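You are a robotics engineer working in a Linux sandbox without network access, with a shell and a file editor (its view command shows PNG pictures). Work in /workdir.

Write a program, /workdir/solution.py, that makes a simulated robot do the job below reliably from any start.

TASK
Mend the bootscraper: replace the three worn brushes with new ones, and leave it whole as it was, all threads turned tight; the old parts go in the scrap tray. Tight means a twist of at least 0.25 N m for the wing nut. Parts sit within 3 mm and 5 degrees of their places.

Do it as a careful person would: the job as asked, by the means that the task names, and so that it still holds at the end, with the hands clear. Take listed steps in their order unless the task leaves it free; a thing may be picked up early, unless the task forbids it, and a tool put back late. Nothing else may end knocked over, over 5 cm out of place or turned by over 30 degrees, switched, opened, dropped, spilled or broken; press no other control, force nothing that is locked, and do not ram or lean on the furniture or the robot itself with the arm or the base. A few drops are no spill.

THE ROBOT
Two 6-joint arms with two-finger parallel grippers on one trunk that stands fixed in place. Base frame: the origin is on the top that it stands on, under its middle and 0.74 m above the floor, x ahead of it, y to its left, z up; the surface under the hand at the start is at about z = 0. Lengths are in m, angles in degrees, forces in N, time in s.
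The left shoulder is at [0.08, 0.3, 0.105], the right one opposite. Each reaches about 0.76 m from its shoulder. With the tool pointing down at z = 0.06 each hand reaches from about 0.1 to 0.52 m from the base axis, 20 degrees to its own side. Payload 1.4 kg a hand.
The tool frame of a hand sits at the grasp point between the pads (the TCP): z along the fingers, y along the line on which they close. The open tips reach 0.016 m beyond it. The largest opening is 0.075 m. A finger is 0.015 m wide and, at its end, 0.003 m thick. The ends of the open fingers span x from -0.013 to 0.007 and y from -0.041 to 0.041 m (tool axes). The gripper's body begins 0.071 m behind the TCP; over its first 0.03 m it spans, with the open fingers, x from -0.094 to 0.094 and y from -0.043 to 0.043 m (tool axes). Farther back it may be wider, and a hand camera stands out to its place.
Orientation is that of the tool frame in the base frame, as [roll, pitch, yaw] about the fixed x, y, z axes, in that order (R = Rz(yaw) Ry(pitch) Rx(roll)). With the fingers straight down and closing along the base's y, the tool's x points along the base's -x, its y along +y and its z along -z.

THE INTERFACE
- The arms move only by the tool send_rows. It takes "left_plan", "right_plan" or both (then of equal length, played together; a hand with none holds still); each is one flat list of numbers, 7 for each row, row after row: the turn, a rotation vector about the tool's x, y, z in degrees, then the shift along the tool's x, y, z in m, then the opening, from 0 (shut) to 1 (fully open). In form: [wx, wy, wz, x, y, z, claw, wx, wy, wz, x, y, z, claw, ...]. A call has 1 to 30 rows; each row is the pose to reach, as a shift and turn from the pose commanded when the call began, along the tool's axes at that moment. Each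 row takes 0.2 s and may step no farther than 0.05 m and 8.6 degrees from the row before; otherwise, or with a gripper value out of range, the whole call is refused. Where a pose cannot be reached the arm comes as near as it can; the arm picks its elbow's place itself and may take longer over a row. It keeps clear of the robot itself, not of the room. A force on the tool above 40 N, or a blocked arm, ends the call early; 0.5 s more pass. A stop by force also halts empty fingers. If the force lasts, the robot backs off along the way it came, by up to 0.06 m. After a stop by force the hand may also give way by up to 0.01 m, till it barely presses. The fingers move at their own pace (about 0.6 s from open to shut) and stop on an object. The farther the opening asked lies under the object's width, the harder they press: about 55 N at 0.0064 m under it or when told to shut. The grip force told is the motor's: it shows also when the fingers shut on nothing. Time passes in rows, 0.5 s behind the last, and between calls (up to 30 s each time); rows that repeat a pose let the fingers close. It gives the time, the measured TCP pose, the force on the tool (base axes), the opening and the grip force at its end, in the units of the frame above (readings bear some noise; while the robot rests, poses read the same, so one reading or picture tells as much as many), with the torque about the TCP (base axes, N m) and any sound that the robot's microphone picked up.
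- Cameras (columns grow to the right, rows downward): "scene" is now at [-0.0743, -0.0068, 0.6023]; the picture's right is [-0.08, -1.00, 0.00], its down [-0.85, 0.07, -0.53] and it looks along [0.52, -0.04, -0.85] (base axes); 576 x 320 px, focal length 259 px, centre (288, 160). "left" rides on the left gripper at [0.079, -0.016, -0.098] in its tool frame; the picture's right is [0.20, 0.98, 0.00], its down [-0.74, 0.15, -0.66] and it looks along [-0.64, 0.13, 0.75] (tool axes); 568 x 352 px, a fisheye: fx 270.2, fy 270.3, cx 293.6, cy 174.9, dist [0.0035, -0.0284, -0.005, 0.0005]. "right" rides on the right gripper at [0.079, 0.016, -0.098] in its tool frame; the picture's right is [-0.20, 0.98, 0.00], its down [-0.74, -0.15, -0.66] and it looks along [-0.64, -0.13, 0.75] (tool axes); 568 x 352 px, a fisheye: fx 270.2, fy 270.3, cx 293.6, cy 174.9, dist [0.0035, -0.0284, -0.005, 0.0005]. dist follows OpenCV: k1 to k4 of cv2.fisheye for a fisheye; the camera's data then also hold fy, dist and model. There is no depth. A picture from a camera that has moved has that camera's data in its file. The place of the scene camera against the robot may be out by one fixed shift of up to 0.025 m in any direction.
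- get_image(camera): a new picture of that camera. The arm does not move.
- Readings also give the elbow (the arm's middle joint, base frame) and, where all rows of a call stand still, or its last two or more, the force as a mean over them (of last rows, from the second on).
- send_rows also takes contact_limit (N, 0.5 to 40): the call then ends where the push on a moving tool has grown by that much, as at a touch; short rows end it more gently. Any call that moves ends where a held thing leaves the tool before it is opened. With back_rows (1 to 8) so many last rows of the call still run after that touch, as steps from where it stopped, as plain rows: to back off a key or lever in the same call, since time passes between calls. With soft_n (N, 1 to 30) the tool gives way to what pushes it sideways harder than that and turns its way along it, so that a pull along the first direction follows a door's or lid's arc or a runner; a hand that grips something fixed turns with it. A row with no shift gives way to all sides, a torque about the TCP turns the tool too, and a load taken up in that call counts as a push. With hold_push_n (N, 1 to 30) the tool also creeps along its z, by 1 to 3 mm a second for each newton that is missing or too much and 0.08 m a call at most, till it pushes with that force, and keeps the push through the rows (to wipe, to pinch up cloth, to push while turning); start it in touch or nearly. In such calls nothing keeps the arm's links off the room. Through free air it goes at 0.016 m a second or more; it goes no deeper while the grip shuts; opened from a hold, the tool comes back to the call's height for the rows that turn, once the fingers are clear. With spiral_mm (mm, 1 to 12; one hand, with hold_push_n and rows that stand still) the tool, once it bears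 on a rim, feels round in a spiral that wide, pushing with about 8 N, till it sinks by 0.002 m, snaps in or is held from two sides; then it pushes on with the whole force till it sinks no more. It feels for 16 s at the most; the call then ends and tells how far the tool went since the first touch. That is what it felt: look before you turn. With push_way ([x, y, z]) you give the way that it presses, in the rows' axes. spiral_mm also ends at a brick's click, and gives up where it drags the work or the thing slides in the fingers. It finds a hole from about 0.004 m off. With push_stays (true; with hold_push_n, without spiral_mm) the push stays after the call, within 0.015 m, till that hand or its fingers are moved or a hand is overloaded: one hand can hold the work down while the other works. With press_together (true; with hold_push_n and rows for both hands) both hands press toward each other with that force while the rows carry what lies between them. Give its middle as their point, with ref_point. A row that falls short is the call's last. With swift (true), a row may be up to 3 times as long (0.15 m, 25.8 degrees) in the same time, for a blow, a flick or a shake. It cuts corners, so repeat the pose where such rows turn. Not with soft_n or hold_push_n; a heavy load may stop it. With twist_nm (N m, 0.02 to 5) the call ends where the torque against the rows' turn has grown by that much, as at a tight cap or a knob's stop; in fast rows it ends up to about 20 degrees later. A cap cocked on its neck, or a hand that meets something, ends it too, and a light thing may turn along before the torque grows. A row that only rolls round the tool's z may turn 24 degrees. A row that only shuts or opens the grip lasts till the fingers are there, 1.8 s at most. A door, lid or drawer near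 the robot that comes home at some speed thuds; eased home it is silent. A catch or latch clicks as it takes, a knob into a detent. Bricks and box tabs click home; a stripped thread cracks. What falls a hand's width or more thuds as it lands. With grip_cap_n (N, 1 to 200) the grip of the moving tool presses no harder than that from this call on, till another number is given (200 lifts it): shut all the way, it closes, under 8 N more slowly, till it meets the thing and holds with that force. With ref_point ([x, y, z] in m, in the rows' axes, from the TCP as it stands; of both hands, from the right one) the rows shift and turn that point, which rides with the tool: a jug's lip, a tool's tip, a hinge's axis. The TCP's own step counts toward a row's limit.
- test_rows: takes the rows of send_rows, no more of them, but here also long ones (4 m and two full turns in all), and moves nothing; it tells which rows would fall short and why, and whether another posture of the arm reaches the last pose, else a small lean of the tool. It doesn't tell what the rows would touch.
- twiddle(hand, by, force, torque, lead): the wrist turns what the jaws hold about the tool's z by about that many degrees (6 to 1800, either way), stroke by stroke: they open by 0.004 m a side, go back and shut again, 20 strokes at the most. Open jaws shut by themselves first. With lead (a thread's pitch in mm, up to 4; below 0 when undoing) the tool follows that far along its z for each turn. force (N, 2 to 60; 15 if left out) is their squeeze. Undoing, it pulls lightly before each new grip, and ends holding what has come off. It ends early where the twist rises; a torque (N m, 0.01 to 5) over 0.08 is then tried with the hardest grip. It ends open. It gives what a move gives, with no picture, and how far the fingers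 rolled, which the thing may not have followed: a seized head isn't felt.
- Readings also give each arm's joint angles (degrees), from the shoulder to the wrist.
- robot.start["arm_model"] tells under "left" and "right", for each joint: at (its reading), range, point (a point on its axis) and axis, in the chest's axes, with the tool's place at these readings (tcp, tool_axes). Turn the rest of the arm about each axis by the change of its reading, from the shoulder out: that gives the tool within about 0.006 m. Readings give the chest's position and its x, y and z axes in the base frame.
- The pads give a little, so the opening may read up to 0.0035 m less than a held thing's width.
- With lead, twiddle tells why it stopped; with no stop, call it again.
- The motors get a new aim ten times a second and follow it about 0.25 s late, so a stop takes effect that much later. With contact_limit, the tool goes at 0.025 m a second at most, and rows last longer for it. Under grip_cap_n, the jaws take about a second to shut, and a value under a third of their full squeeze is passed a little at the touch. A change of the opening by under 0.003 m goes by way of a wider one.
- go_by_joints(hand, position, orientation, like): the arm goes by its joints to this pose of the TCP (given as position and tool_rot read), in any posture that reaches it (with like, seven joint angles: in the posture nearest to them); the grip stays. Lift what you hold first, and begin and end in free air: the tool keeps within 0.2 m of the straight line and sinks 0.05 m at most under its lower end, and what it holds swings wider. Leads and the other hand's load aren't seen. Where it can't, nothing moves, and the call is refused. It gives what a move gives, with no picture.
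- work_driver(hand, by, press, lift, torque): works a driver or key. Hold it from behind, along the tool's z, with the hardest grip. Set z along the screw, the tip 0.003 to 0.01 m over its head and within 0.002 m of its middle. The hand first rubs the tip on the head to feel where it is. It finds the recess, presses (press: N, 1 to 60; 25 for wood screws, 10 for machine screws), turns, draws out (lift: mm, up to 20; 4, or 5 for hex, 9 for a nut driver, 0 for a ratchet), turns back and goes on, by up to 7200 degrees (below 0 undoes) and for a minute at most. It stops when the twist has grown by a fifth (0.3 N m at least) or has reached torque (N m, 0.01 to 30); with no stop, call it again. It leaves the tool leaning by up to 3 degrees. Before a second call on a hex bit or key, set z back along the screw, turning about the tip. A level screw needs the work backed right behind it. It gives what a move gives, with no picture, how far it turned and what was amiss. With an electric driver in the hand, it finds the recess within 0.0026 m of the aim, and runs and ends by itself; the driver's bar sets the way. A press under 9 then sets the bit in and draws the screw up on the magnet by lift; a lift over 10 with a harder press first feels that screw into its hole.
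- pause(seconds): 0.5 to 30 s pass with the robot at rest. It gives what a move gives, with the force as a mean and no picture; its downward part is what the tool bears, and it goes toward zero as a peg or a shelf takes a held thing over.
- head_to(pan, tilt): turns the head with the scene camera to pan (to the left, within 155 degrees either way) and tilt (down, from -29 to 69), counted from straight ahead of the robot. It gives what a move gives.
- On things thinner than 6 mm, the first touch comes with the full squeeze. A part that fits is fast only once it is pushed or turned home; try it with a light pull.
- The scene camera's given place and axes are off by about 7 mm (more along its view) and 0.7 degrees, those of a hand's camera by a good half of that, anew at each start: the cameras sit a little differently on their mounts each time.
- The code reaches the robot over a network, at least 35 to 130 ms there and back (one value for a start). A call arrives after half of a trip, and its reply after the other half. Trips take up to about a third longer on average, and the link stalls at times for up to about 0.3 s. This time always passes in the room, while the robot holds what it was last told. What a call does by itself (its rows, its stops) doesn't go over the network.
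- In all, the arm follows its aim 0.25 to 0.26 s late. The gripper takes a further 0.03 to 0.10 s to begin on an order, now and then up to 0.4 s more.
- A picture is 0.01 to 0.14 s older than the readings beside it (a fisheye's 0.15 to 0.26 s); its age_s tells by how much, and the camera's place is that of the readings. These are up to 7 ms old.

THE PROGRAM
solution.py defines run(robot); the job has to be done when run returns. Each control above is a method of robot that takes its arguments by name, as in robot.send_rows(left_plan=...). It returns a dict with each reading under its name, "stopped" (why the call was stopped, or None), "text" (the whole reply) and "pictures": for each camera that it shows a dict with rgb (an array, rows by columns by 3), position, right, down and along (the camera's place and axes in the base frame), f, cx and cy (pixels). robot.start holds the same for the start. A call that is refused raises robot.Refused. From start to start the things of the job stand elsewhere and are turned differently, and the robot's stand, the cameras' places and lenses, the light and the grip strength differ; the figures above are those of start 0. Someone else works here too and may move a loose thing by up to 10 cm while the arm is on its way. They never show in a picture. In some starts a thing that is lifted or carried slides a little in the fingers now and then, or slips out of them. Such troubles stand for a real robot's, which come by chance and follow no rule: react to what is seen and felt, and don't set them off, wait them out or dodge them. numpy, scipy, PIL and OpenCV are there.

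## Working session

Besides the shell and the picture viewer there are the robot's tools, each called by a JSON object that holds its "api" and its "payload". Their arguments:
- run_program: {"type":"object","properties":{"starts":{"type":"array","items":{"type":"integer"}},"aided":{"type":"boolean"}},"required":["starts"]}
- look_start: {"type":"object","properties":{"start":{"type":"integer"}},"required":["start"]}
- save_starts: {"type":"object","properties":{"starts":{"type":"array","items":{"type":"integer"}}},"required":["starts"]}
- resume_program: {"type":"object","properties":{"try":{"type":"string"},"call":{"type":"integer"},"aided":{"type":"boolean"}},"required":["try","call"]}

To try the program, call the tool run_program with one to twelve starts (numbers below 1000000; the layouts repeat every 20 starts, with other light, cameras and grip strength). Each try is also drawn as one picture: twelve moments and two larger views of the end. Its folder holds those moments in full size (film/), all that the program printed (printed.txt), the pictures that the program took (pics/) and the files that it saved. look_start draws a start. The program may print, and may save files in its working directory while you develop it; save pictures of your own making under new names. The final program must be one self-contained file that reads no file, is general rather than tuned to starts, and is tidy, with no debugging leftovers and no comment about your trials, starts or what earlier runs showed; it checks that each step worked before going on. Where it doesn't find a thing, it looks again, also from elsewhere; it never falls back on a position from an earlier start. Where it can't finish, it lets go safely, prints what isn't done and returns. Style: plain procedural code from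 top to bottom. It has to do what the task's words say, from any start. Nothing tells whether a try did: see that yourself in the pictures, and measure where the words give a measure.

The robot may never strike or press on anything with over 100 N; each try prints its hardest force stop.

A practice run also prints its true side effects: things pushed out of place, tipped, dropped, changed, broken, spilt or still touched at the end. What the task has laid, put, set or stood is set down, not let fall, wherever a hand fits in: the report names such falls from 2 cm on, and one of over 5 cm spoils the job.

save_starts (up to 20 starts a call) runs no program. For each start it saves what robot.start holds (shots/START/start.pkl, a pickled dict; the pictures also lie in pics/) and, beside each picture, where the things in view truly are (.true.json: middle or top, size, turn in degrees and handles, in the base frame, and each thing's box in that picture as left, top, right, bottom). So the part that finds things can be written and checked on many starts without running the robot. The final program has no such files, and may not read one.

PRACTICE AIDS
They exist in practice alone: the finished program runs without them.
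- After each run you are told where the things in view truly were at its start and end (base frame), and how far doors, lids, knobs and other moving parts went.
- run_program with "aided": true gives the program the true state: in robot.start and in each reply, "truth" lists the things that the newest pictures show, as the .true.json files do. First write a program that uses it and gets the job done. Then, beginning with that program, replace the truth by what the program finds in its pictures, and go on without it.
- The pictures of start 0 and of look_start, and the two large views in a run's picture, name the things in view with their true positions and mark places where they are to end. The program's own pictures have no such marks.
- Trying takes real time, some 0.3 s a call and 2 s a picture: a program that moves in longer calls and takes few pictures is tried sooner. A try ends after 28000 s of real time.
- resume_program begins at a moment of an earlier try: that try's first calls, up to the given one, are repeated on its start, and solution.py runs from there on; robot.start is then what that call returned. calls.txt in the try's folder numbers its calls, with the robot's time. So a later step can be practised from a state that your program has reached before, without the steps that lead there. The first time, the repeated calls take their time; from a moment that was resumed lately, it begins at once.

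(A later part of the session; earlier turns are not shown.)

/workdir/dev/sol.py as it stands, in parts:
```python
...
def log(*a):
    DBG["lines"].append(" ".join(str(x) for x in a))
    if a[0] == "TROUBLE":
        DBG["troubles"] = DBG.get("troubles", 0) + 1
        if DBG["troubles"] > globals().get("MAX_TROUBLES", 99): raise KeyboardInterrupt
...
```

```bash
cd /workdir/dev; cat h_job.py z_debug.py x5.py mock.py replay.py view.py ov.py t_up.py
```

```text
# ---------------------------------------------------------------- the wing nuts

NUT_GRIP = grip_pose(NUT, 0, 0, 10)


def nut_at(side, height, yaw):
    """The pose of a nut this far up its stud, with its wings along yaw."""
    return shift(*(place("base") @ NUT_SEATS[side])[:3, 3] + [0, 0, height]) @ turn(z=yaw)


def roll(arm, side, height, start, end, lead=0.0, step=16, opening=None, **options):
    """Turn the hand round the stud from one yaw to another, rising by lead for each turn."""
    yaws = np.linspace(start, end, int(abs(end - start) / step) + 2)[1:]
    return follow(arm, [nut_at(side, height + lead * (yaw - start) / 360, yaw) @ NUT_GRIP for yaw in yaws],
                  opening, swift=step > 8, **options)


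def grip_nut(side, height):
    """Take a nut on its stud by the hub, with the nearer hand. Returns the arm and the yaw of the wings."""
    arm = nearer_arm(nut_at(side, 0, 0))
    out = bearing(arm, nut_at(side, 0, 0))
    yaw = out + wrap(heading(place(side + " wing nut")) - out, 180)
    for _ in range(9):
        try:
            find(arm, "base", nut_at(side, height, out) @ NUT_GRIP, OPEN)
            travel(arm, nut_at(side, height + NUT["hover"], yaw) @ NUT_GRIP)
            see(photo(arm), "base", 0.75)
            go(arm, nut_at(side, height, yaw) @ NUT_GRIP, step=0.01)
            grip(arm, 0)
            if holds(arm, NUT):
                return arm, yaw
            yaw = out + wrap(yaw + 60 - out, 180)
            raise Trouble("the fingers did not close on the hub of the %s wing nut" % side)
        except Trouble as trouble:
            recover(trouble)
    raise Missing("the %s wing nut cannot be gripped" % side)


def regrip(arm, side, height, start, end, look):
    """Open, turn back by half a turn and close on the hub again."""
    grip(arm, OPEN)
    roll(arm, side, height, start, end)
    if look:
        doubt("base", 0.001, 0.3)
        see(photo(arm), "base", 0.75)
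        go(arm, nut_at(side, height, end) @ NUT_GRIP)
    grip(arm, 0)
    return holds(arm, NUT)


def unscrew(side):
    """Undo a nut by half turns under a light pull, till it comes up in the fingers."""
    name, height = side + " wing nut", 0.0
    arm, yaw = grip_nut(side, height)
    out = bearing(arm, nut_at(side, 0, 0))
    for stroke in range(24):
        before = tool(arm)[2, 3]
        roll(arm, side, height, yaw, out + 90, PITCH, 16 if stroke else 8, press=-4 if stroke else 0)
        height = min(height + PITCH * (out + 90 - yaw) / 360, THREAD)
        S["things"][name]["seat"] = inv(place("base")) @ nut_at(side, height, out + 90)
        note_truth(name)  #D
        log("  rose %.1f h %.1f" % (1000 * (tool(arm)[2, 3] - before), 1000 * height))  #D
        if tool(arm)[2, 3] > before + 0.0035:
            S["things"][name].update(host=arm["name"], seat=inv(NUT_GRIP), misses=0)
            arm["load"] = S["things"][name]
            return lift(arm, NUT["entry"])
        yaw = out - 90
        if not regrip(arm, side, height, out + 90, yaw, stroke % 3 == 0):
            recover(Trouble("the fingers missed the hub of the " + name))
            arm, yaw = grip_nut(side, height)
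    raise Missing("the %s does not come off" % name)


def tighten(side):
    """Run a nut down by half turns under a light push, till the twist stops the hand."""
    name, height = side + " wing nut", THREAD
    arm, yaw = grip_nut(side, height)
    out = bearing(arm, nut_at(side, 0, 0))
    for stroke in range(24):
        stopped = roll(arm, side, height, yaw, out - 90, PITCH, 16 if height > PITCH else 6.5, press=2, twist_nm=0.4)
        end = out + wrap(heading(tool(arm) @ turn(y=180)) - out)
        height = max(height + PITCH * (end - yaw) / 360, 0)
        S["things"][name]["seat"] = inv(place("base")) @ nut_at(side, height, end)
        note_truth(name)  #D
        if stopped:
            follow(arm, [nut_at(side, height, end - more) @ NUT_GRIP for more in (3, 6, 9, 9)])
            twist = arm["moment"][2]
            log("  TWIST", twist, "h %.1f" % (1000 * height))  #D
            note_truth(name)  #D
            go(arm, tool(arm))
            if twist > 0.45:
                grip(arm, OPEN)
                return go(arm, shift(z=0.03) @ tool(arm))
        yaw = end + 180 if end < out - 80 else end
        if not regrip(arm, side, height, end, yaw, stroke % 3 == 0):
            recover(Trouble("the fingers missed the hub of the " + name))
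            arm, yaw = grip_nut(side, height)
    raise Missing("the %s does not get tight" % name)


# ---------------------------------------------------------------- the job

def run(robot):
    begin(robot)
    try:
        survey()
        for side in "right", "left":
            unscrew(side)
            bring(side + " wing nut")
            bring(side + " side brush")
        for k, seat in enumerate(TRAY_SEATS):
            bring("worn brush %d" % (k + 1), "tray", [seat])
        for seat in SOLE_SEATS[::-1]:
            loose = [name for name in hosted(None) if name.startswith("new brush")]
            bring(min(loose, key=lambda name: norm(place(name)[:2, 3])), "base", [seat])
        for side in "left", "right":
            bring(side + " side brush", "base", [SIDE_SEATS[side]])
            stud = place("base") @ NUT_SEATS[side]
            out = bearing(nearer_arm(stud), stud)
            bring(side + " wing nut", "base", [inv(place("base")) @ nut_at(side, THREAD, out + 20)])
            tighten(side)
    except (Trouble, Missing) as why:
        print("Not done:", why)
        log("NOT DONE", why)  #D
    for arm in S["arms"].values():
        go_home(arm)

import pickle, sys, time, base64, zlib, copy, traceback
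DBG = dict(lines=[], pics=[], moves=[], fits=[], checks=[], calls=0, step=0, depth=0)
np.set_printoptions(suppress=True, linewidth=200)
def log(*a):
    DBG["lines"].append(" ".join(str(x) for x in a))
    if a[0] == "TROUBLE":
        DBG["troubles"] = DBG.get("troubles", 0) + 1
        if DBG["troubles"] > globals().get("MAX_TROUBLES", 99): raise KeyboardInterrupt
def note_fit(pic, T, points, good):
    DBG["fits"].append((pic.get("n"), pixels(pic, apply(T, points)).astype(np.float32), good))
def state():
    return pickle.dumps({k: v for k, v in S.items() if k != "robot"})
def note_photo(pic):
    pic["n"] = len(DBG["pics"])
    raw = {k: v for k, v in pic.items() if k not in ("img", "maps", "hidden", "rgb", "arm")}
    DBG["pics"].append(dict(pic=raw, png=cv2.imencode(".png", pic["rgb"])[1], hidden=np.packbits(pic["hidden"]), arm=pic["arm"] and pic["arm"]["name"], S=zlib.compress(state()), truth=DBG.get("truth")))
    log("PHOTO", pic["n"], pic["arm"]["name"] if pic["arm"] else "scene")
def note_move(arm, reply, options):
    DBG["moves"].append(dict(name=arm["name"], sent=arm["sent"], read=arm["read"], q=arm["q"], qs=arm["aim"], F=arm["force"], M=arm["moment"], opt=options, stop=reply["stopped"], truth=reply.get("truth"), tool=tool(arm), t=reply["time_s"], load=arm["load"] and arm["load"]["name"]))
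    T = tool(arm)
    std = ("stopped", "stops so far", "text", "time_s", "chest", "head pan", "truth", "pictures", "left_", "right_", "left joints allow", "right joints allow")
    odd = {k: v for k, v in reply.items() if not k.startswith(std)}
    log("t%.0f" % reply["time_s"], "c%d" % DBG["calls"], arm["name"][0], (T[:3, 3] * 1000).round(1), "yaw %.1f" % heading(T @ turn(y=180)), "z", np.degrees(T[:2, 2]).round(1), "lag", (arm["q"] - arm["aim"]).round(1),
        "F", arm["force"], "Mz", arm["moment"][2], "gap %.1f" % (1000 * arm["gap"]), reply[arm["name"] + "_gripper_force"], options or "", (reply["stopped"] or "")[:200], odd or "")
def note_truth(name):
    if not DBG.get("truth"): return
    key = {"new": "green", "wor": "worn"}.get(name[:3], "wing" if "nut" in name else "black")
    T = place(name); c = apply(T, {"green": (0, 0, .019), "worn": (0, 0, .019), "wing": (0, 0, .011), "black": (0, -.016, .032)}[key])
    ts = [t for t in DBG["truth"] if t["name"].startswith(key)]; b = [t for t in DBG["truth"] if t["name"].startswith("boots")]
    if not ts: return log("      TRUE none")
    t = min(ts, key=lambda t: norm(c - t["centre"]))
    log("      TRUE", name, (1000 * np.array(t["centre"])).round(), t["yaw"], t["tilt"], "est-true", (1000 * (c - t["centre"])).round(1), "%.1f" % wrap(heading(T) - t["yaw"], 180),
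        *(["base", b[0]["centre"][:2], b[0]["yaw"], "est-true", (1000 * (place("base")[:2, 3] - b[0]["centre"][:2])).round(1)] if b else []))
class Counted:
    def __init__(self, robot): self._r = robot; self.start = robot.start; self.Refused = robot.Refused
    def __getattr__(self, key):
        def call(**kw):
            reply = getattr(self._r, key)(**kw); DBG["calls"] += 1
            DBG["truth"] = reply.get("truth") or DBG.get("truth"); DBG["reply"] = {k: v for k, v in reply.items() if k != "pictures"}
            if reply["time_s"] > globals().get("MAX_TIME", 9999) if "time_s" in reply else 0: raise KeyboardInterrupt
            return reply
        return call
def dump():
    open("log.txt", "w").write("\n".join(DBG["lines"]) + "\n")
    DBG["S"] = state()
    pickle.dump(DBG, open("log.pkl", "wb"))
def stepped(f):
    def g(*a, **k):
        if DBG["depth"]: return f(*a, **k)
        DBG["step"] += 1
        if RESUME and DBG["step"] < RESUME[0]: return
        if DBG["step"] > globals().get("LAST_STEP", 99): raise KeyboardInterrupt
        DBG["checks"].append((DBG["step"], DBG["calls"], zlib.compress(state()), f.__name__))
        log("STEP", DBG["step"], "call", DBG["calls"], f.__name__, a[:2], "cpu %.0f" % time.process_time()); DBG["depth"] = 1
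        try: return f(*a, **k)
        finally: DBG["depth"] = 0
    return g
RESUME = globals().get("RESUME")
for _n in STEPS if "STEPS" in globals() else ("survey", "unscrew", "bring", "tighten"): globals()[_n] = stepped(globals()[_n])
_begin = begin
def begin(robot):
    if RESUME:
        S.update(pickle.loads(zlib.decompress(base64.b64decode(RESUME[2]))), robot=robot); DBG["calls"] = RESUME[1]
    else: _begin(robot)
_run = run
def run(robot):
    DBG["truth"] = robot.start.get("truth")
    try:
        _run(Counted(robot))
    except KeyboardInterrupt: pass
    except Exception:
        log(traceback.format_exc()); raise
    finally:
        dump()
MAX_TROUBLES=8
MAX_TIME=1400
def search(name):
    was=place(name); arm=nearer_arm(was); out=bearing(arm,was)
    scene_photo()
    for back,yaw,z in (.03,0,.12),(.1,0,.1),(.05,50,.12),(.05,-50,.12):
        T=shift(*was[:2,3])@turn(z=out+yaw)@down(-back,0,z+.05*over_base(was),0,-10)
        try:
            if can_look(arm,T,OPEN) and allowed(arm,[T]): travel(arm,T,OPEN); photo(arm); note_truth(name)
        except Trouble as t: log("TROUBLE",t); settle(arm)
    raise KeyboardInterrupt
"""Kinematic dry run of the planning on the saved layouts: mock.py seed start..."""
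from replay import *
import sol
from scipy.spatial.transform import Rotation as Rot
class Mock:
    class Refused(Exception): pass
    def __init__(s,start): s.start=start; s.t=0; s.q={}; s.cmd={}; s.gap={}; s.tw=0; s.leaf=9; s.room=(9,'')
    def reply(s,stopped=None,**k):
        r=dict(stopped=stopped,time_s=s.t,**k)
        for n,a in S['arms'].items():
            q=s.q.get(n,a["motors"]); T=forward(a,q)[0]; g=s.gap.get(n,.075)
            r.update({n+'_position':T[:3,3],n+'_tool_rot':Rot.from_matrix(T[:3,:3]).as_euler('xyz',degrees=True),n+'_joint angles':np.insert(q,2,0),n+'_finger_gap':g,n+'_gripper_force':50*(a['opening']==0),n+'_ft_force':[0,0,0],n+'_moment':[0,0,.6]})
        return r
    def test_rows(s,**k): return dict(text='every row is in reach')
    def go_by_joints(s,**k): raise s.Refused()
    def pause(s,**k): s.t+=.5; return s.reply()
    def head_to(s,**k): s.t+=1; return s.reply()
    def send_rows(s,left_plan=None,right_plan=None,swift=False,**o):
        n='left' if left_plan else 'right'; a=S['arms'][n]; rows=np.array(left_plan or right_plan).reshape(-1,7); assert len(rows)<=30
        C=s.cmd.get(n,a['read']); q=s.q.get(n,a["motors"]); last=C; aim=q; k=3 if swift else 1
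        for r in rows:
            T=C@nudge(np.r_[r[3:6],rad(r[:3])]); d,g=apart(last,T); assert d<=.05*k and g<=8.6*k,(d,g); last=T
            aim,m=inverse(a,T,aim); assert m>0,('limit',aim); tgt=aim-strain(a,aim)-sag(a,aim); q=tgt-np.clip(tgt-q,-FRICTION,FRICTION); s.t+=.2
            pts=hand_points(s.gap.get(n,.075))
            if a['load']: pts=np.r_[pts,apply(a['load']['seat'],cloud(a['load']['boxes']))]
            E=a['chest']
            for ax,p,an in zip(a['axes'][:2],a['points'][:2],rad(q-a['at'])): E=E@pose(rot(ax*an),p-rot(ax*an)@p)
            s.elbow=min(getattr(s,'elbow',9),S['ends']['left']-apply(E,a['points'][2])[1])
            P=apply(tool(a,q=q),pts); L=s.L; x0=L['centre'][0]-L['size'][1]/2
            lf=np.max([(x0+.73*P[:,2]-P[:,0])*.81,np.abs(P[:,1]-L['centre'][1])-.21,P[:,2]-.265],0).min(); s.leaf=min(s.leaf,lf)
            if lf<.02: log("LEAF",round(1000*lf),(1000*tool(a,q=q)[:3,3]).round())
        s.cmd[n]=last; s.q[n]=q; s.t+=.5; op=rows[-1,6]*.075
        if op==0:
            if a['load']: op=a['load']['width']
            else: op=min((t for t in S['things'].values() if 'width' in t),key=lambda t:norm(apply(place(t['name']),(0,t['middle'],t['height']))-tool(a,q=q)[:3,3]))['width']
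        s.t+=abs(op-s.gap.get(n,.075))*6; s.gap[n]=op
        if 'twist_nm' in o:
            s.tw+=1
            if s.tw%3==0: s.cmd[n]=forward(a,q)[0]; return s.reply('twist')
        return s.reply()
def dry(st,seed,verbose=False):
    T=shot(st); m=Mock(R.start); m.L=[t for t in T if t['name']=='leaflet'][0]; rng=np.random.default_rng(seed*100+st)
    DBG.update(lines=[],moves=[],checks=[],step=0,calls=0,depth=0)
    def survey():
        by=[t for t in T if t['name']=='bootscraper base'][0]['centre'][1]; S['ends']=dict(left=by+.59,right=by-.59)
        for a in S['arms'].values():
            S['x'][a['index'][:6]]=np.clip(rng.normal(size=6),-2,2)*ARM_SD[:6]*(seed>0); go(a,shift(z=.05)@tool(a)); follow_joints(a,joint_path(a,[a['q'],leaned(a,down(.22,.3*a['side'],.16))])); go(a,down(.2,.3*a['side'],.11,0,-15)); go_home(a)
        k=0
        for t in T:
            P=shift(*t['centre'][:2])@turn(z=t['yaw'])
            if t['name']=='bootscraper base': enter('base',BASE); put('base',P@turn(z=90),.001,1)
            if t['name']=='scrap tray': enter('tray',TRAY); put('tray',P@turn(z=90),.001,1)
            if t['name'].startswith('green'): k+=1; enter('new brush %d'%k,NEW_BRUSH); put('new brush %d'%k,P,.001,1)
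        for k,seat in enumerate(SOLE_SEATS): enter('worn brush %d'%(k+1),WORN_BRUSH,'base',seat)
        for side in SIDE: enter(side+' side brush',SIDE_BRUSH,'base',SIDE_SEATS[side]); enter(side+' wing nut',NUT,'base',NUT_SEATS[side])
    sol.survey=survey; sol.photo=lambda a:None; sol.see=lambda *a:True; sol.respot=lambda *a:True; sol.see_load=lambda *a:None; sol.check_seat=lambda *a:None; sol.dump=lambda:None
    t0=time.time(); sol.run(m); L=DBG['lines']
    sp=[float(l.split()[4]) for l in L if l.startswith(' travel')]
    print('start',st,'t %.0f cpu %.0f'%(m.t,time.time()-t0),'leaf %.0f elbow %.0f'%(1000*m.leaf,1000*m.elbow),'spare',sorted(sp)[:4],'|',' '.join(l.split()[1][0]+l.split()[2][0]+':'+l.split()[4][0]+l.split()[-2]+('/'+l.split()[-1] if l.split()[-1]!='0' else '') for l in L if l.startswith('GRIP')),[l for l in L if l.startswith(('TROUBLE','NOT'))][:3],flush=True)
    open('/tmp/mock_%d.txt'%st,'w').write('\n'.join(L))
    return draw(st,m.L)
def draw(st,L):
    im=np.full((320,520,3),235,np.uint8); px=lambda P:np.round(np.c_[260-400*P[:,1],300-400*P[:,0]]).astype(np.int32)
    def poly(T,b,c): cv2.polylines(im,[px(apply(T,[(b[0][0],b[0][1],0),(b[1][0],b[0][1],0),(b[1][0],b[1][1],0),(b[0][0],b[1][1],0)]))],True,c,1)
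    for b in ROBOT+[box((0,.7),S['ends'].values(),(0,0),0)]: poly(np.eye(4),b,(0,0,0))
    poly(shift(*L['centre'][:2]),box((-.096,.096),(-.21,.21),(0,0),0),(150,150,150))
    for c in DBG['checks']+[(0,0,zlib.compress(state()))]:
        S.update(pickle.loads(zlib.decompress(c[2])))
        for n in hosted(None):
            for b in S['things'][n]['boxes'][:2]: poly(place(n),b,{'n':(0,160,0),'b':(200,0,0),'t':(0,0,200),'w':(0,100,160)}.get(n[0],(160,0,160)))
    for e,f in zip(DBG['moves'],DBG['moves'][1:]):
        if e['load'] and not f['load'] and e['tool'][2,3]<.022: cv2.circle(im,tuple(px(e['tool'][None,:3,3])[0]),3,(0,120,255),-1)
    cv2.putText(im,str(st),(4,16),0,.6,(0,0,0),2); return im
if __name__=='__main__':
    ims=[dry(int(st),int(sys.argv[1])) for st in sys.argv[2:]]
    while len(ims)%3: ims.append(ims[0]*0)
    cv2.imwrite('/workdir/pics/m.png',np.vstack([np.hstack(ims[i:i+3]) for i in range(0,len(ims),3)]))
import sys,pickle,cv2,numpy as np,time,zlib
import sol
from sol import *
def load(run): return pickle.load(open(f'/workdir/runs/{run}/log.pkl','rb'))
def restore(D,i,state=True):
    e=D['pics'][i]; pic=classify(dict(e['pic'],rgb=cv2.imdecode(e['png'],1)))
    pic['hidden']=np.unpackbits(e['hidden'])[:pic['hidden'].size].reshape(pic['hidden'].shape)>0
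    if state: S.update(pickle.loads(zlib.decompress(e['S'])))
    pic['arm']=S['arms'][e['arm']] if e['arm'] else None
    return pic
import json,glob
class R: pass
def shot(s):
    R.start=pickle.load(open(f'/workdir/shots/{s}/start.pkl','rb')); sol._begin(R); T={}
    for f in glob.glob(f'/workdir/shots/{s}/pics/*.true.json'):
        for t in json.load(open(f))['things']:
            if 'centre' in t: T[(t['name'],tuple(t['centre']))]=t
    return list(T.values())
np.set_printoptions(precision=3,linewidth=200,suppress=True)
import sys,pickle,cv2,numpy as np
# view.py rundir cols scale idx... [crop=x0,y0,x1,y1] [raw]
def load(run): return pickle.load(open(f'/workdir/runs/{run}/log.pkl','rb'))
def rgb(e): return cv2.imdecode(e['png'],1)
if __name__=='__main__':
    D=load(sys.argv[1]); cols=int(sys.argv[2]); sc=float(sys.argv[3]); ims=[]; crop=None
    for a in sys.argv[4:]:
        if a.startswith('crop='): crop=[int(int(v)*sc) for v in a[5:].split(',')]
    for a in sys.argv[4:]:
        if not a.lstrip('-').isdigit(): continue
        i=int(a)%len(D['pics']); im=cv2.resize(rgb(D['pics'][i])[:,:,::-1],None,fx=sc,fy=sc,interpolation=cv2.INTER_CUBIC); im=(255*(im/255.)**.7).astype(np.uint8)
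        if 'raw' not in sys.argv:
          for j,uv,good in D['fits']:
            if j==i:
                for u,g in zip((uv+.5)*sc-.5,good): cv2.circle(im,tuple(np.round(u*16).astype(int)),14,(0,255,0) if g else (0,0,255),-1,cv2.LINE_AA,4)
        im=np.ascontiguousarray(im[::-1,::-1])
        if crop: im=np.ascontiguousarray(im[crop[1]:crop[3],crop[0]:crop[2]])
        cv2.putText(im,str(i),(4,16),0,.6,(0,255,255),2); ims.append(im)
    h=max(i.shape[0] for i in ims); w=max(i.shape[1] for i in ims); ims=[np.pad(i,((0,h-i.shape[0]),(0,w-i.shape[1]),(0,0))) for i in ims]
    while len(ims)%cols: ims.append(ims[0]*0)
    cv2.imwrite('/workdir/pics/m.png',np.vstack([np.hstack(ims[i:i+cols]) for i in range(0,len(ims),cols)]))
"""overlay helper: ov(pic, T_cam_obj, boxes) -> image; tri: triangulate"""
from replay import *
def draw_boxes(pic,items,sc=3,crop=None,gamma=.7,label=None):
    im=cv2.resize(pic['rgb'][:,:,::-1],None,fx=sc,fy=sc,interpolation=cv2.INTER_CUBIC); im=(255*(im/255.)**gamma).astype(np.uint8)
    for T,boxes,col in items:
        for low,high,*_ in boxes:
            for axis in range(3):
                st=np.linspace(low[axis],high[axis],24)
                for a in low,high:
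                    for b in low,high:
                        e=np.empty((24,3)); e[:,axis],e[:,axis-1],e[:,axis-2]=st,a[axis-1],b[axis-2]
                        uv=(pixels(pic,apply(T,e))+.5)*sc-.5
                        cv2.polylines(im,[np.round(uv*16).astype(np.int32)],False,col,1,cv2.LINE_AA,4)
    im=np.ascontiguousarray(im[::-1,::-1])
    if crop: im=np.ascontiguousarray(im[int(crop[1]*sc):int(crop[3]*sc),int(crop[0]*sc):int(crop[2]*sc)])
    if label is not None: cv2.putText(im,str(label),(4,16),0,.6,(0,255,255),2)
    return im
def mont(ims,cols,out='/workdir/pics/m.png'):
    h=max(i.shape[0] for i in ims); w=max(i.shape[1] for i in ims); ims=[np.pad(i,((0,h-i.shape[0]),(0,w-i.shape[1]),(0,0))) for i in ims]
    while len(ims)%cols: ims.append(ims[0]*0)
    cv2.imwrite(out,np.vstack([np.hstack(ims[i:i+cols]) for i in range(0,len(ims),cols)]))
from ov import *
def upgrade(pic):
    if len(S['arms']['left']['index'])==23: return
    n=len(S['x']); m=np.r_[0:15,17:23,23:38,40:46,46:n+4]; x=np.zeros(n+4); x[m]=S['x']; P=np.zeros((n+4,n+4)); P[np.ix_(m,m)]=S['P']
    for i in 15,16,38,39: P[i,i]=.01**2
    S.update(x=x,P=P)
    for k,a in enumerate(S['arms'].values()): a['index']=23*k+np.arange(23)
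    for nm,t in S['things'].items():
        t.update(BASE if nm=='base' else TRAY if nm=='tray' else NEW_BRUSH if nm.startswith('new') else WORN_BRUSH if nm.startswith('worn') else NUT if 'nut' in nm else SIDE_BRUSH); t.update(index=t['index']+4,rest=shift(z=t['z']),lost=False)
    pic['index']=pic['arm']['index'] if pic['arm'] else SCENE
def show(pic,label,sc=2):
    im=cv2.resize(pic['rgb'][:,:,::-1],None,fx=sc,fy=sc,interpolation=cv2.INTER_CUBIC); im=(255*(im/255.)**.7).astype(np.uint8)
    for j,uv,good in DBG['fits']:
        for u,g in zip((uv+.5)*sc-.5,good): cv2.circle(im,tuple(np.round(u*16).astype(int)),20,(255,255,0) if g else (0,0,255),-1,cv2.LINE_AA,4)
    im=np.ascontiguousarray(im[::-1,::-1]); cv2.putText(im,str(label),(4,16),0,.6,(0,255,255),2); return im
def flush():
    print('\n'.join(DBG['lines'])); DBG['lines'].clear()
if __name__=='__main__':
    D=load('008_start0'); ims=[]
    for i,name in (41,'new brush 2'),(44,'new brush 2'),(48,'new brush 3'),(49,'new brush 3'),(60,'new brush 1'),(61,'new brush 1'):
        pic=restore(D,i); upgrade(pic); DBG['fits'].clear(); print(i,respot(pic,name,.05)); sol.log('q'); note=DBG.update(truth=D['pics'][i]['truth']); note_truth(name); flush(); ims.append(show(pic,i,1.5))
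    for i in 45,46,56,64:
        pic=restore(D,i); upgrade(pic); DBG['fits'].clear(); print(i,pic['arm']['load']['name']); see_load(pic); flush(); DBG['fits'][:]=DBG['fits'][:1]; ims.append(show(pic,i,1.5))
    mont(ims,2)
```

```bash
cd /workdir/dev; ls ../runs | tail -20; python3 view.py 011_start35 3 0.9 26 27 28 29 30 31 raw
```

```text
008_start2
008_start3
008_start4
008_start5
009_start12
009_start2
009_start4
009_start9
010_start0
010_start12
010_start4
010_start5
011_start20
011_start23
011_start24
011_start29
011_start32
011_start33
011_start35
011_start37
```

View /workdir/pics/m.png

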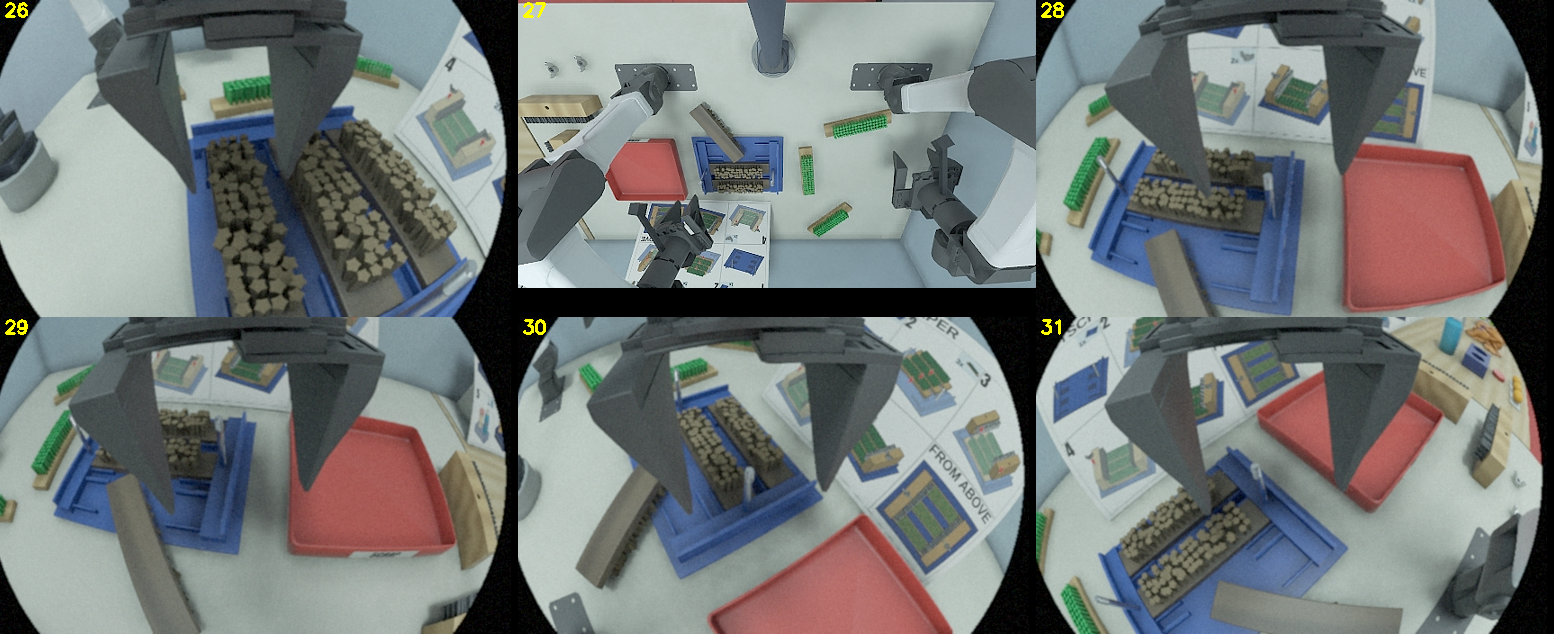

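```bash
cd /workdir/runs; awk '/^t[0-9]/{t=$1} /^STEP/{print t, $0}' 011_start29/log.txt | cut -c1-100; for s in 23 24 32 35 37; do echo == $s; grep -n -B7 "slipped" 011_start$s/log.txt | grep -E "^[0-9]+-t[0-9]|TROUBLE" | cut -c1-230 | tail -4; done; cat 011_start35/printed.txt; ls 011_start35
```

```text
 STEP 1 call 0 survey () cpu 1
t17 STEP 2 call 15 unscrew ('right',) cpu 7
t154 STEP 3 call 86 bring ('right wing nut',) cpu 11
t163 STEP 4 call 92 bring ('right side brush',) cpu 11
t191 STEP 5 call 113 unscrew ('left',) cpu 15
t326 STEP 6 call 185 bring ('left wing nut',) cpu 18
t334 STEP 7 call 191 bring ('left side brush',) cpu 18
t360 STEP 8 call 212 bring ('worn brush 1', 'tray') cpu 21
t400 STEP 9 call 238 bring ('worn brush 2', 'tray') cpu 31
t429 STEP 10 call 259 bring ('worn brush 3', 'tray') cpu 35
t458 STEP 11 call 279 bring ('new brush 1', 'base') cpu 40
t525 STEP 12 call 325 bring ('new brush 2', 'base') cpu 46
t610 STEP 13 call 383 bring ('new brush 3', 'base') cpu 55
t652 STEP 14 call 410 bring ('left side brush', 'base') cpu 58
t688 STEP 15 call 437 bring ('left wing nut', 'base') cpu 63
t717 STEP 16 call 458 tighten ('left',) cpu 65
t867 STEP 17 call 547 bring ('right side brush', 'base') cpu 69
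t908 STEP 18 call 575 bring ('right wing nut', 'base') cpu 74
t937 STEP 19 call 599 tighten ('right',) cpu 77
== 23
360-t342 c199 l [380.5 276.2  69.9] yaw 0.2 z [14.9  0.3] lag [ 0.  -0.7 -0.5  0.7 -0.2  0. ] F [1.4 0.3 1.9] Mz -0.03 gap 74.7 0.2   
362-t344 c200 l [380.6 277.3  69.3] yaw 0.2 z [14.8  0.7] lag [ 0.  -0.6 -0.6  0.7  0.2  0. ] F [-1.9  0.5  1.2] Mz -0.02 gap 55.8 53.4   
364-t346 c201 l [384.8 277.1 165.5] yaw 0.3 z [15.8  0.7] lag [ 0.4  0.2 -0.1 -0.1  0.1  0.5] F [-2.2 -0.5 -2.8] Mz -0.01 gap 45.6 0.0   
365:TROUBLE the left side brush slipped out of the fingers
== 24
412-t380 c224 r [322.6  89.7  54.2] yaw 90.4 z [ 0.1 10. ] lag [ 0.  -0.6  1.7 -1.1  0.3  0.2] F [-3.4 -5.5 -2.9] Mz -0.05 gap 39.2 53.3   
418-t385 c226 r [262.6 -39.2  95.7] yaw 90.5 z [1.  8.5] lag [ 39.4 -24.2  32.8 -19.7 -14.9  38.3] F [-0.4  2.9  0.3] Mz 0.06 gap 0.0 27.9  stopped in row 8 (right hand): the held thing left the tool; the commanded pose is now the
419:TROUBLE the worn brush 1 slipped out of the fingers
== 32
365-t342 c209 l [380.7 179.3  69.7] yaw 0.1 z [14.8 -0.2] lag [ 0.2 -0.7 -0.5  0.5 -0.6 -0.2] F [1.  0.3 1.3] Mz 0.01 gap 74.9 0.1   
367-t343 c210 l [380.9 179.3  69.4] yaw 0.2 z [14.8 -0.2] lag [ 0.2 -0.6 -0.5  0.5 -0.6 -0.1] F [-0.3 -0.8  1.1] Mz -0.03 gap 55.7 60.1   
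369-t346 c211 l [381.3 179.2 162. ] yaw 0.1 z [15.2 -0.3] lag [ 0.4 -0.2  1.1 -0.9 -0.   0.3] F [0.4 0.3 0.8] Mz 0.01 gap 0.0 43.6  stopped in row 8 (left hand): the held thing left the tool; the commanded pose is now the measured
370:TROUBLE the left side brush slipped out of the fingers
== 35
424-t376 c233 r [ 319.8 -216.   156.8] yaw 25.6 z [1.3 7.2] lag [ 37.  -10.7  -3.    1.5  -1.3 -49.2] F [-1.8  0.6 -0.9] Mz -0.01 gap 0.0 37.8  stopped in row 14 (right hand): the held thing left the tool; the commanded pose is no
425:TROUBLE the worn brush 1 slipped out of the fingers
== 37
1188-t833 c584 l [133.8   6.2  60.3] yaw -89.8 z [ -0.1 -14.3] lag [ 0.2  1.2  1.2 -0.   0.6  0.3] F [-0.6  0.3 -5.1] Mz -0.01 gap 55.8 51.0   
1193-t834 c586 l [135.6   2.2  66.3] yaw -89.9 z [ -0.1 -15. ] lag [ 0.4  1.   0.8 -0.1  0.5  0.4] F [-0.6 -0.6 -2.2] Mz 0.07 gap 57.1 0.5   
1194:TROUBLE the left side brush slipped out of the fingers
Trying again: the worn brush 1 slipped out of the fingers
calls.txt
film
film.png
log.pkl
log.txt
pics
printed.txt
solution.py
```

```bash
cd /workdir/runs; awk '/^STEP 2 /,/^STEP 3 /' 011_start29/log.txt | grep -E "^t[0-9]" | cut -c1-170 | sed -n 1,22p; grep -l "slipped\|left the tool" */log.txt
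```

```text
t27 c17 r [ 333.6 -118.6  136.6] yaw 32.4 z [-2.4 -0.9] lag [-0.3 -1.   1.2 -0.9 -0.1  0.4] F [-5.1 -4.  -3.3] Mz -0.01 gap 75.1 0.1   
t31 c20 r [ 383.8 -111.2  131.8] yaw 90.0 z [-0.4  9.7] lag [ 0.5  0.5  0.5 -0.1  0.3  0.7] F [6.7 3.6 2.4] Mz -0.01 gap 75.1 0.1   
t34 c23 r [ 384.  -111.4  104.1] yaw 89.8 z [-0.2  9.9] lag [ 0.5  0.6 -0.1  0.1  0.1  0.9] F [2.5 2.8 1.4] Mz -0.07 gap 75.1 0.1   
t36 c24 r [ 384.9 -110.9  104.3] yaw 90.1 z [-0.1 10. ] lag [ 0.5  0.7 -0.2  0.   0.1  0.6] F [3.1 3.2 1. ] Mz -0.04 gap 15.9 55.3   
t37 c25 r [ 385.8 -111.   104. ] yaw 120.0 z [-5.   8.6] lag [-0.3 -0.5  1.  -1.   0.3  0.9] F [-1.8 -2.2  0. ] Mz -0.11 gap 15.9 54.9 {'swift': False}  
t38 c26 r [ 385.4 -111.   105.9] yaw 120.5 z [-5.3  8.5] lag [-0.3 -0.3  0.4 -0.2  0.3  0.3] F [-2.7 -1.3 -1.7] Mz -0.02 gap 75.1 0.0   
t41 c27 r [ 383.4 -106.7  105.6] yaw -59.3 z [ 5.1 -8.7] lag [ 0.4 -0.4  0.5 -0.5 -0.1 -0.5] F [-4.2 -2.1 -2.3] Mz 0.06 gap 75.1 0.1 {'swift': True}  
t44 c30 r [ 384.  -105.7  105.9] yaw -59.6 z [ 4.9 -8.6] lag [ 0.5 -0.3  0.5 -0.2  0.6 -0.1] F [-5.1 -3.  -2. ] Mz 0.07 gap 75.1 0.1   
t45 c31 r [ 383.8 -106.   105.7] yaw -59.7 z [ 4.9 -8.6] lag [ 0.4 -0.3  0.6 -0.2  0.6 -0.1] F [-3.3 -1.5  0.3] Mz 0.03 gap 15.5 54.6   
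t48 c32 r [ 387.3 -110.9  107.6] yaw 120.2 z [-5.   8.8] lag [-0.4  0.5  1.2 -0.1 -0.2  0.6] F [ 1.7 -0.8 -0.1] Mz -0.07 gap 15.5 54.6 {'swift': True}  
t50 c33 r [ 389.7 -108.9  111.2] yaw 120.5 z [-4.4  9.2] lag [-0.4  0.4  0.5 -0.1 -0.2  0.5] F [-0.6 -1.1 -2.2] Mz -0.02 gap 74.7 0.0   
t53 c34 r [ 384.5 -106.4  107.1] yaw -59.4 z [ 5.1 -8.7] lag [ 0.4 -0.4  0.4 -0.3 -0.2 -0.4] F [-4.2 -2.1 -1.8] Mz 0.06 gap 74.7 0.0 {'swift': True}  
t54 c35 r [ 384.7 -106.7  107.3] yaw -59.4 z [ 5.2 -8.8] lag [ 0.4 -0.5  0.4 -0.3 -0.1 -0.4] F [-0.8 -0.6  0.5] Mz 0.0 gap 15.5 54.7   
t57 c36 r [ 386.6 -109.9  108.9] yaw 120.4 z [-5.   8.8] lag [-0.2  0.4  1.1  0.  -0.2  0.6] F [-3.4 -2.5 -5.6] Mz -0.04 gap 15.5 55.5 {'swift': True}  
t59 c37 r [ 389.1 -108.2  113.3] yaw 120.8 z [-4.4  9.2] lag [-0.2  0.3  0.2  0.2 -0.2  0.4] F [-0.9 -0.8 -0.6] Mz -0.02 gap 75.1 0.0   
t62 c38 r [ 383.5 -106.7  107.2] yaw -59.3 z [ 5.  -8.6] lag [ 0.4 -0.7  0.8 -0.5 -0.3 -0.6] F [-3.4 -1.8 -1.3] Mz 0.04 gap 75.1 0.1 {'swift': True}  
t63 c39 r [ 384.3 -106.7  107. ] yaw -59.8 z [ 5.1 -8.7] lag [ 0.4 -0.7  0.8 -0.6 -0.1 -0.1] F [-1.9 -0.1  0.7] Mz 0.02 gap 15.5 55.4   
t66 c40 r [ 386.5 -110.2  108.5] yaw 120.1 z [-5.   8.6] lag [-0.2  0.5  1.3 -0.2 -0.1  0.9] F [-2.3 -1.1 -1.8] Mz -0.07 gap 15.5 55.0 {'swift': True}  
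t68 c41 r [ 388.6 -108.3  111.2] yaw 120.6 z [-4.5  9. ] lag [-0.2  0.5  0.7 -0.2 -0.1  0.6] F [ 0.1 -0.2 -0.5] Mz -0.02 gap 75.1 0.1   
t71 c42 r [ 383.8 -107.1  108.5] yaw -59.3 z [ 4.9 -8.8] lag [ 0.4 -0.5  0.4 -0.1 -0.2 -0.6] F [-4.3 -2.6 -2. ] Mz 0.06 gap 75.1 0.0 {'swift': True}  
t73 c45 r [ 384.3 -105.8  108.7] yaw -59.4 z [ 4.9 -8.3] lag [ 0.  -0.4 -0.4  0.5  0.3 -0.5] F [0.8 1.  0.3] Mz 0.0 gap 75.1 0.1   
t75 c46 r [ 384.  -106.   107.4] yaw -59.5 z [ 4.8 -8.4] lag [ 0.  -0.4 -0.1  0.4  0.3 -0.4] F [-1.4 -0.7  0.4] Mz 0.01 gap 15.5 54.8   
005_start0/log.txt
006_start5/log.txt
008_start13/log.txt
008_start2/log.txt
008_start5/log.txt
011_start23/log.txt
011_start24/log.txt
011_start32/log.txt
011_start35/log.txt
011_start37/log.txt
```

```bash
cd /workdir/runs; for r in 006_start5 008_start13 008_start2 008_start5; do echo == $r; grep -n -B3 -A3 "slipped\|left the tool" $r/log.txt | cut -c1-200 | head -12; done
```

```text
== 006_start5
242-t306 r [ 333.6 -160.9  147. ] yaw 112.3 z [-3.1  9.5] lag [-0.2 -0.6  0.6 -0.3 -0.  -0. ] F [-3.6 -2.5 -3.1] Mz -0.03 gap 14.8 0.1   
243-PHOTO 20 right
244-      TRUE [('wing ', [0.335, 0.044, 0.097], -90.0, 0), ('wing ', [0.335, -0.16, 0.105], 91.0, 0)]
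245:t307 r [ 330.7 -162.2  146. ] yaw 111.7 z [-3.   9.1] lag [-11.5  18.7 -20.3  10.1 -12.1 -96. ] F [-2.8 -0.8 -2.7] Mz -0.02 gap 0.0 39.7  stopped in row 2 (right hand): the held thing left the too
246-PHOTO 21 right
247-t311 r [ 285.2 -165.8  105.5] yaw 31.5 z [32.2 -0.5] lag [-2.3 -5.8 -8.7 -2.1 18.9 -7.3] F [ 0.7 -2.1  3.2] Mz 0.02 gap 7.4 0.1  stopped in row 15 (right hand): the force on the tool passed its li
248-PHOTO 22 right
== 008_start13
192-      TRUE right side brush [ 384. -193.  114.] -90.0 1 est-true [ 9.1 -0.3 29.9] 89.5 base [0.385, -0.108] -90.0 est-true [8.1 0.2]
193-  TEST [ 105. -556.   46.] every row is in reach
194- travel height 0.16 room 12.9 rows 30
195:t176 c102 r [ 370.  -338.7  172.6] yaw -54.7 z [12.5 -5.8] lag [ 68.9   4.3 -28.7   7.8 -11.5 -58.1] F [-1.8  0.4 -0.6] Mz -0.02 gap 0.0 44.4  stopped in row 11 (right hand): the held thing left t
196:TROUBLE the right side brush slipped out of the fingers
197-t177 c103 r [ 370.  -338.4  172.7] yaw -54.6 z [12.5 -5.8] lag [ 0.1 -0.  -0.   0.  -0.  -0. ] F [ 0.2 -1.2  0.4] Mz 0.0 gap 51.9 0.1   
198-t178 c104 r [ 371.7 -338.5  196. ] yaw -54.6 z [12.4 -5.8] lag [ 0.1 -0.1  0.4 -0.6  0.   0. ] F [-3.2  0.6 -2.7] Mz 0.0 gap 51.9 0.1   
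199-  TEST [ 374. -334.   46.] every row is in reach
== 008_start2
408-  lookouts 3 [('1.8', array([-60.,   0.,  80.]), 0), ('2.4', array([ 0., 70., 80.]), 0)]
409-  TEST [ 400. -355.  106.] every row is in reach
410- travel height 0.16 room 6.5 rows 17
411:t371 c221 r [307.7 -84.6 155.7] yaw 90.1 z [1.3 7.5] lag [ 40.6  -1.7 -11.6   7.4 -15.6  40.1] F [-2.2 -0.1 -2.7] Mz 0.04 gap 0.0 35.3  stopped in row 9 (right hand): the held thing left the tool;
412:TROUBLE the worn brush 2 slipped out of the fingers
413-t372 c222 r [307.9 -84.9 155.7] yaw 90.0 z [1.2 7.6] lag [-0.1  0.  -0.   0.  -0.1 -0. ] F [-0.8 -0.4  0.5] Mz 0.0 gap 51.5 0.1   
414-t373 c223 r [308.5 -85.3 181.1] yaw 89.9 z [1.5 7.8] lag [-0.2 -0.8  0.8 -0.8 -0.1  0. ] F [-3.  -3.  -3.7] Mz 0.01 gap 51.5 0.1   
415-NOT DONE no hand can take hold of the worn brush 2
== 008_start5
178-t161 c92 r [ 342.8 -139.1   68. ] yaw -0.4 z [15.   0.1] lag [-0.  -0.5 -0.3  0.1 -0.4  0.5] F [ 1.1 -1.   1.2] Mz 0.0 gap 75.0 0.0   
179-t163 c93 r [ 342.8 -139.4   67.7] yaw -0.2 z [15.  0.] lag [-0.  -0.4 -0.4  0.2 -0.4  0.3] F [-0.3  0.   2.7] Mz -0.04 gap 55.6 58.6   
180-      TRUE right side brush [ 335. -143.   54.] -90.0 1 est-true [11.4  3.6  0. ] 89.8 base [0.335, -0.058] -90.0 est-true [12.   2.5]
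181:t165 c94 r [ 344.5 -139.6  147.1] yaw -0.3 z [15.5  0.3] lag [-0.2 -0.7  4.7 -4.2 -0.4  0.2] F [2.6 0.3 1.1] Mz 0.01 gap 0.0 28.9  stopped in row 8 (right hand): the held thing left the tool; the 
182:TROUBLE the right side brush slipped out of the fingers
183-t167 c95 r [ 344.6 -140.   147. ] yaw -0.3 z [15.5  0.2] lag [-0.   0.  -0.   0.   0.1 -0. ] F [-0.1  0.7  0.1] Mz -0.02 gap 52.2 0.2   
184-t168 c96 r [ 344.  -140.2  170.7] yaw -0.2 z [15.6  0.3] lag [-0.  -0.8  1.2 -0.9  0.  -0.1] F [-2.5 -1.8 -3.2] Mz 0.0 gap 52.2 0.2   
185-NOT DONE no hand can take hold of the right side brush
```

```bash
cd /workdir/runs; python3 - <<'E'
import re,glob,collections
H=collections.defaultdict(list)
for f in sorted(glob.glob('011_*/log.txt')):
    L=open(f).read().split('\n'); step=''
    for i,l in enumerate(L):
        if l.startswith('STEP'): step=' '.join(l.split()[4:7])
        if l.startswith('  see ') and L[i+1].startswith('   fit'):
            s=float(L[i+1].split()[1]); H[l[6:].rstrip(' 123')].append(s)
            if s<.62: print(f[4:11],i,step,l,L[i+1][:70])
for k,v in H.items():
    import numpy as np
    print(k,len(v),np.percentile(v,[0,5,25,50,75]).round(2))
E
grep -h TROUBLE 011_*/log.txt | sort | uniq -c
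```

```text
start20 401 bring ('worn brush   see base    fit 0.52 surprise 1.7 [ 1.  -0.   0.1] [-0.  -0.1  0. ]
start20 1054 bring ('right side   see right side brush    fit 0.00 surprise 0.0 [ 0.  0. -0.] [-0.  0.  0.]
start20 1072 bring ('right side   see right side brush    fit 0.31 surprise 4.4 [-20.7   2.    0. ] [0.  0.  0.7]
start20 1076 bring ('right side   see right side brush    fit 0.31 surprise 2.8 [-15.8   5.1   0. ] [0.  0.  0.8]
start20 1084 bring ('right side   see right side brush    fit 0.36 surprise 5.2 [-21.9   5.8   0. ] [-0.  -0.   0.7]
start20 1088 bring ('right side   see right side brush    fit 0.36 surprise 6.0 [-23.5   6.4   0. ] [-0.  -0.   0.7]
start20 1115 bring ('right side   see right side brush    fit 0.42 surprise 0.1 [-2.7 -1.   0. ] [0.  0.  0.7]
start20 1119 bring ('right side   see right side brush    fit 0.42 surprise 0.2 [-3.6 -2.5  0. ] [0.  0.  0.7]
start20 1127 bring ('right side   see right side brush    fit 0.39 surprise 1.5 [-12.3   0.   -0. ] [-0.   0.   0.4]
start20 1131 bring ('right side   see right side brush    fit 0.38 surprise 1.9 [-13.8  -1.4  -0. ] [-0.  -0.   0.4]
start20 1158 bring ('right side   see right side brush    fit 0.47 surprise 0.2 [-3.8 -2.4  0. ] [-0.   0.   0.7]
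start20 1162 bring ('right side   see right side brush    fit 0.46 surprise 0.2 [-4.4 -0.8 -0. ] [-0.   0.   0.6]
start20 1170 bring ('right side   see right side brush    fit 0.38 surprise 1.8 [-13.1  -1.2  -0. ] [-0.  -0.   0.5]
start20 1174 bring ('right side   see right side brush    fit 0.37 surprise 1.4 [-11.8  -0.   -0. ] [-0.  -0.   0.4]
start20 1201 bring ('right side   see right side brush    fit 0.47 surprise 0.0 [-0.5 -0.4  0. ] [-0.   0.   0.7]
start20 1205 bring ('right side   see right side brush    fit 0.47 surprise 0.3 [-4.4 -1.5  0. ] [-0.   0.   0.7]
start20 1213 bring ('right side   see right side brush    fit 0.39 surprise 2.5 [-15.5  -2.3  -0. ] [-0.   0.   0.5]
start20 1217 bring ('right side   see right side brush    fit 0.39 surprise 1.8 [-13.4  -1.1  -0. ] [-0.   0.   0.5]
start20 1244 bring ('right side   see right side brush    fit 0.49 surprise 0.0 [-0.5 -0.3 -0. ] [-0.   0.   0.6]
start20 1248 bring ('right side   see right side brush    fit 0.46 surprise 0.2 [-4.1 -1.3  0. ] [-0.   0.   0.7]
start20 1256 bring ('right side   see right side brush    fit 0.38 surprise 3.3 [-17.8  -1.8  -0. ] [-0.   0.   0.4]
start20 1260 bring ('right side   see right side brush    fit 0.38 surprise 2.6 [-16.1  -0.5  -0. ] [-0.   0.   0.4]
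start20 1287 bring ('right side   see right side brush    fit 0.46 surprise 0.0 [-0.2  0.2  0. ] [-0.   0.   0.6]
start20 1291 bring ('right side   see right side brush    fit 0.46 surprise 0.1 [-0.8 -1.4  0. ] [-0.   0.   0.6]
start20 1299 bring ('right side   see right side brush    fit 0.38 surprise 2.2 [-14.6  -1.3  -0. ] [-0.   0.   0.4]
start20 1303 bring ('right side   see right side brush    fit 0.38 surprise 1.7 [-12.8  -0.1  -0. ] [-0.   0.   0.4]
start20 1330 bring ('right side   see right side brush    fit 0.44 surprise 0.2 [-4.  -2.1  0. ] [-0.   0.   0.6]
start20 1334 bring ('right side   see right side brush    fit 0.46 surprise 0.1 [-1.2 -1.   0. ] [-0.   0.   0.6]
start20 1342 bring ('right side   see right side brush    fit 0.38 surprise 1.5 [-12.1  -1.2   0. ] [-0.  -0.   0.5]
start20 1346 bring ('right side   see right side brush    fit 0.38 surprise 1.7 [-12.8  -0.   -0. ] [-0.   0.   0.4]
start37 628 bring ('new brush   see base    fit 0.58 surprise 0.6 [ 0.3 -0.1  0.4] [-0. -0. -0.]
base 226 [0.52 0.76 0.87 0.95 0.98]
new brush 52 [0.65 0.8  0.98 0.99 1.  ]
left side brush 22 [0.82 0.84 0.86 0.98 1.  ]
right side brush 41 [0.   0.31 0.38 0.46 0.67]
      2 TROUBLE the fingers did not get down beside the right side brush
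      3 TROUBLE the left side brush slipped out of the fingers
      1 TROUBLE the new brush 1 was not at its place
      1 TROUBLE the new brush 2 did not go down into its place
      1 TROUBLE the new brush 3 did not go down into its place
      7 TROUBLE the right side brush was not at its place
      3 TROUBLE the tray was not at its place
      2 TROUBLE the worn brush 1 slipped out of the fingers
```

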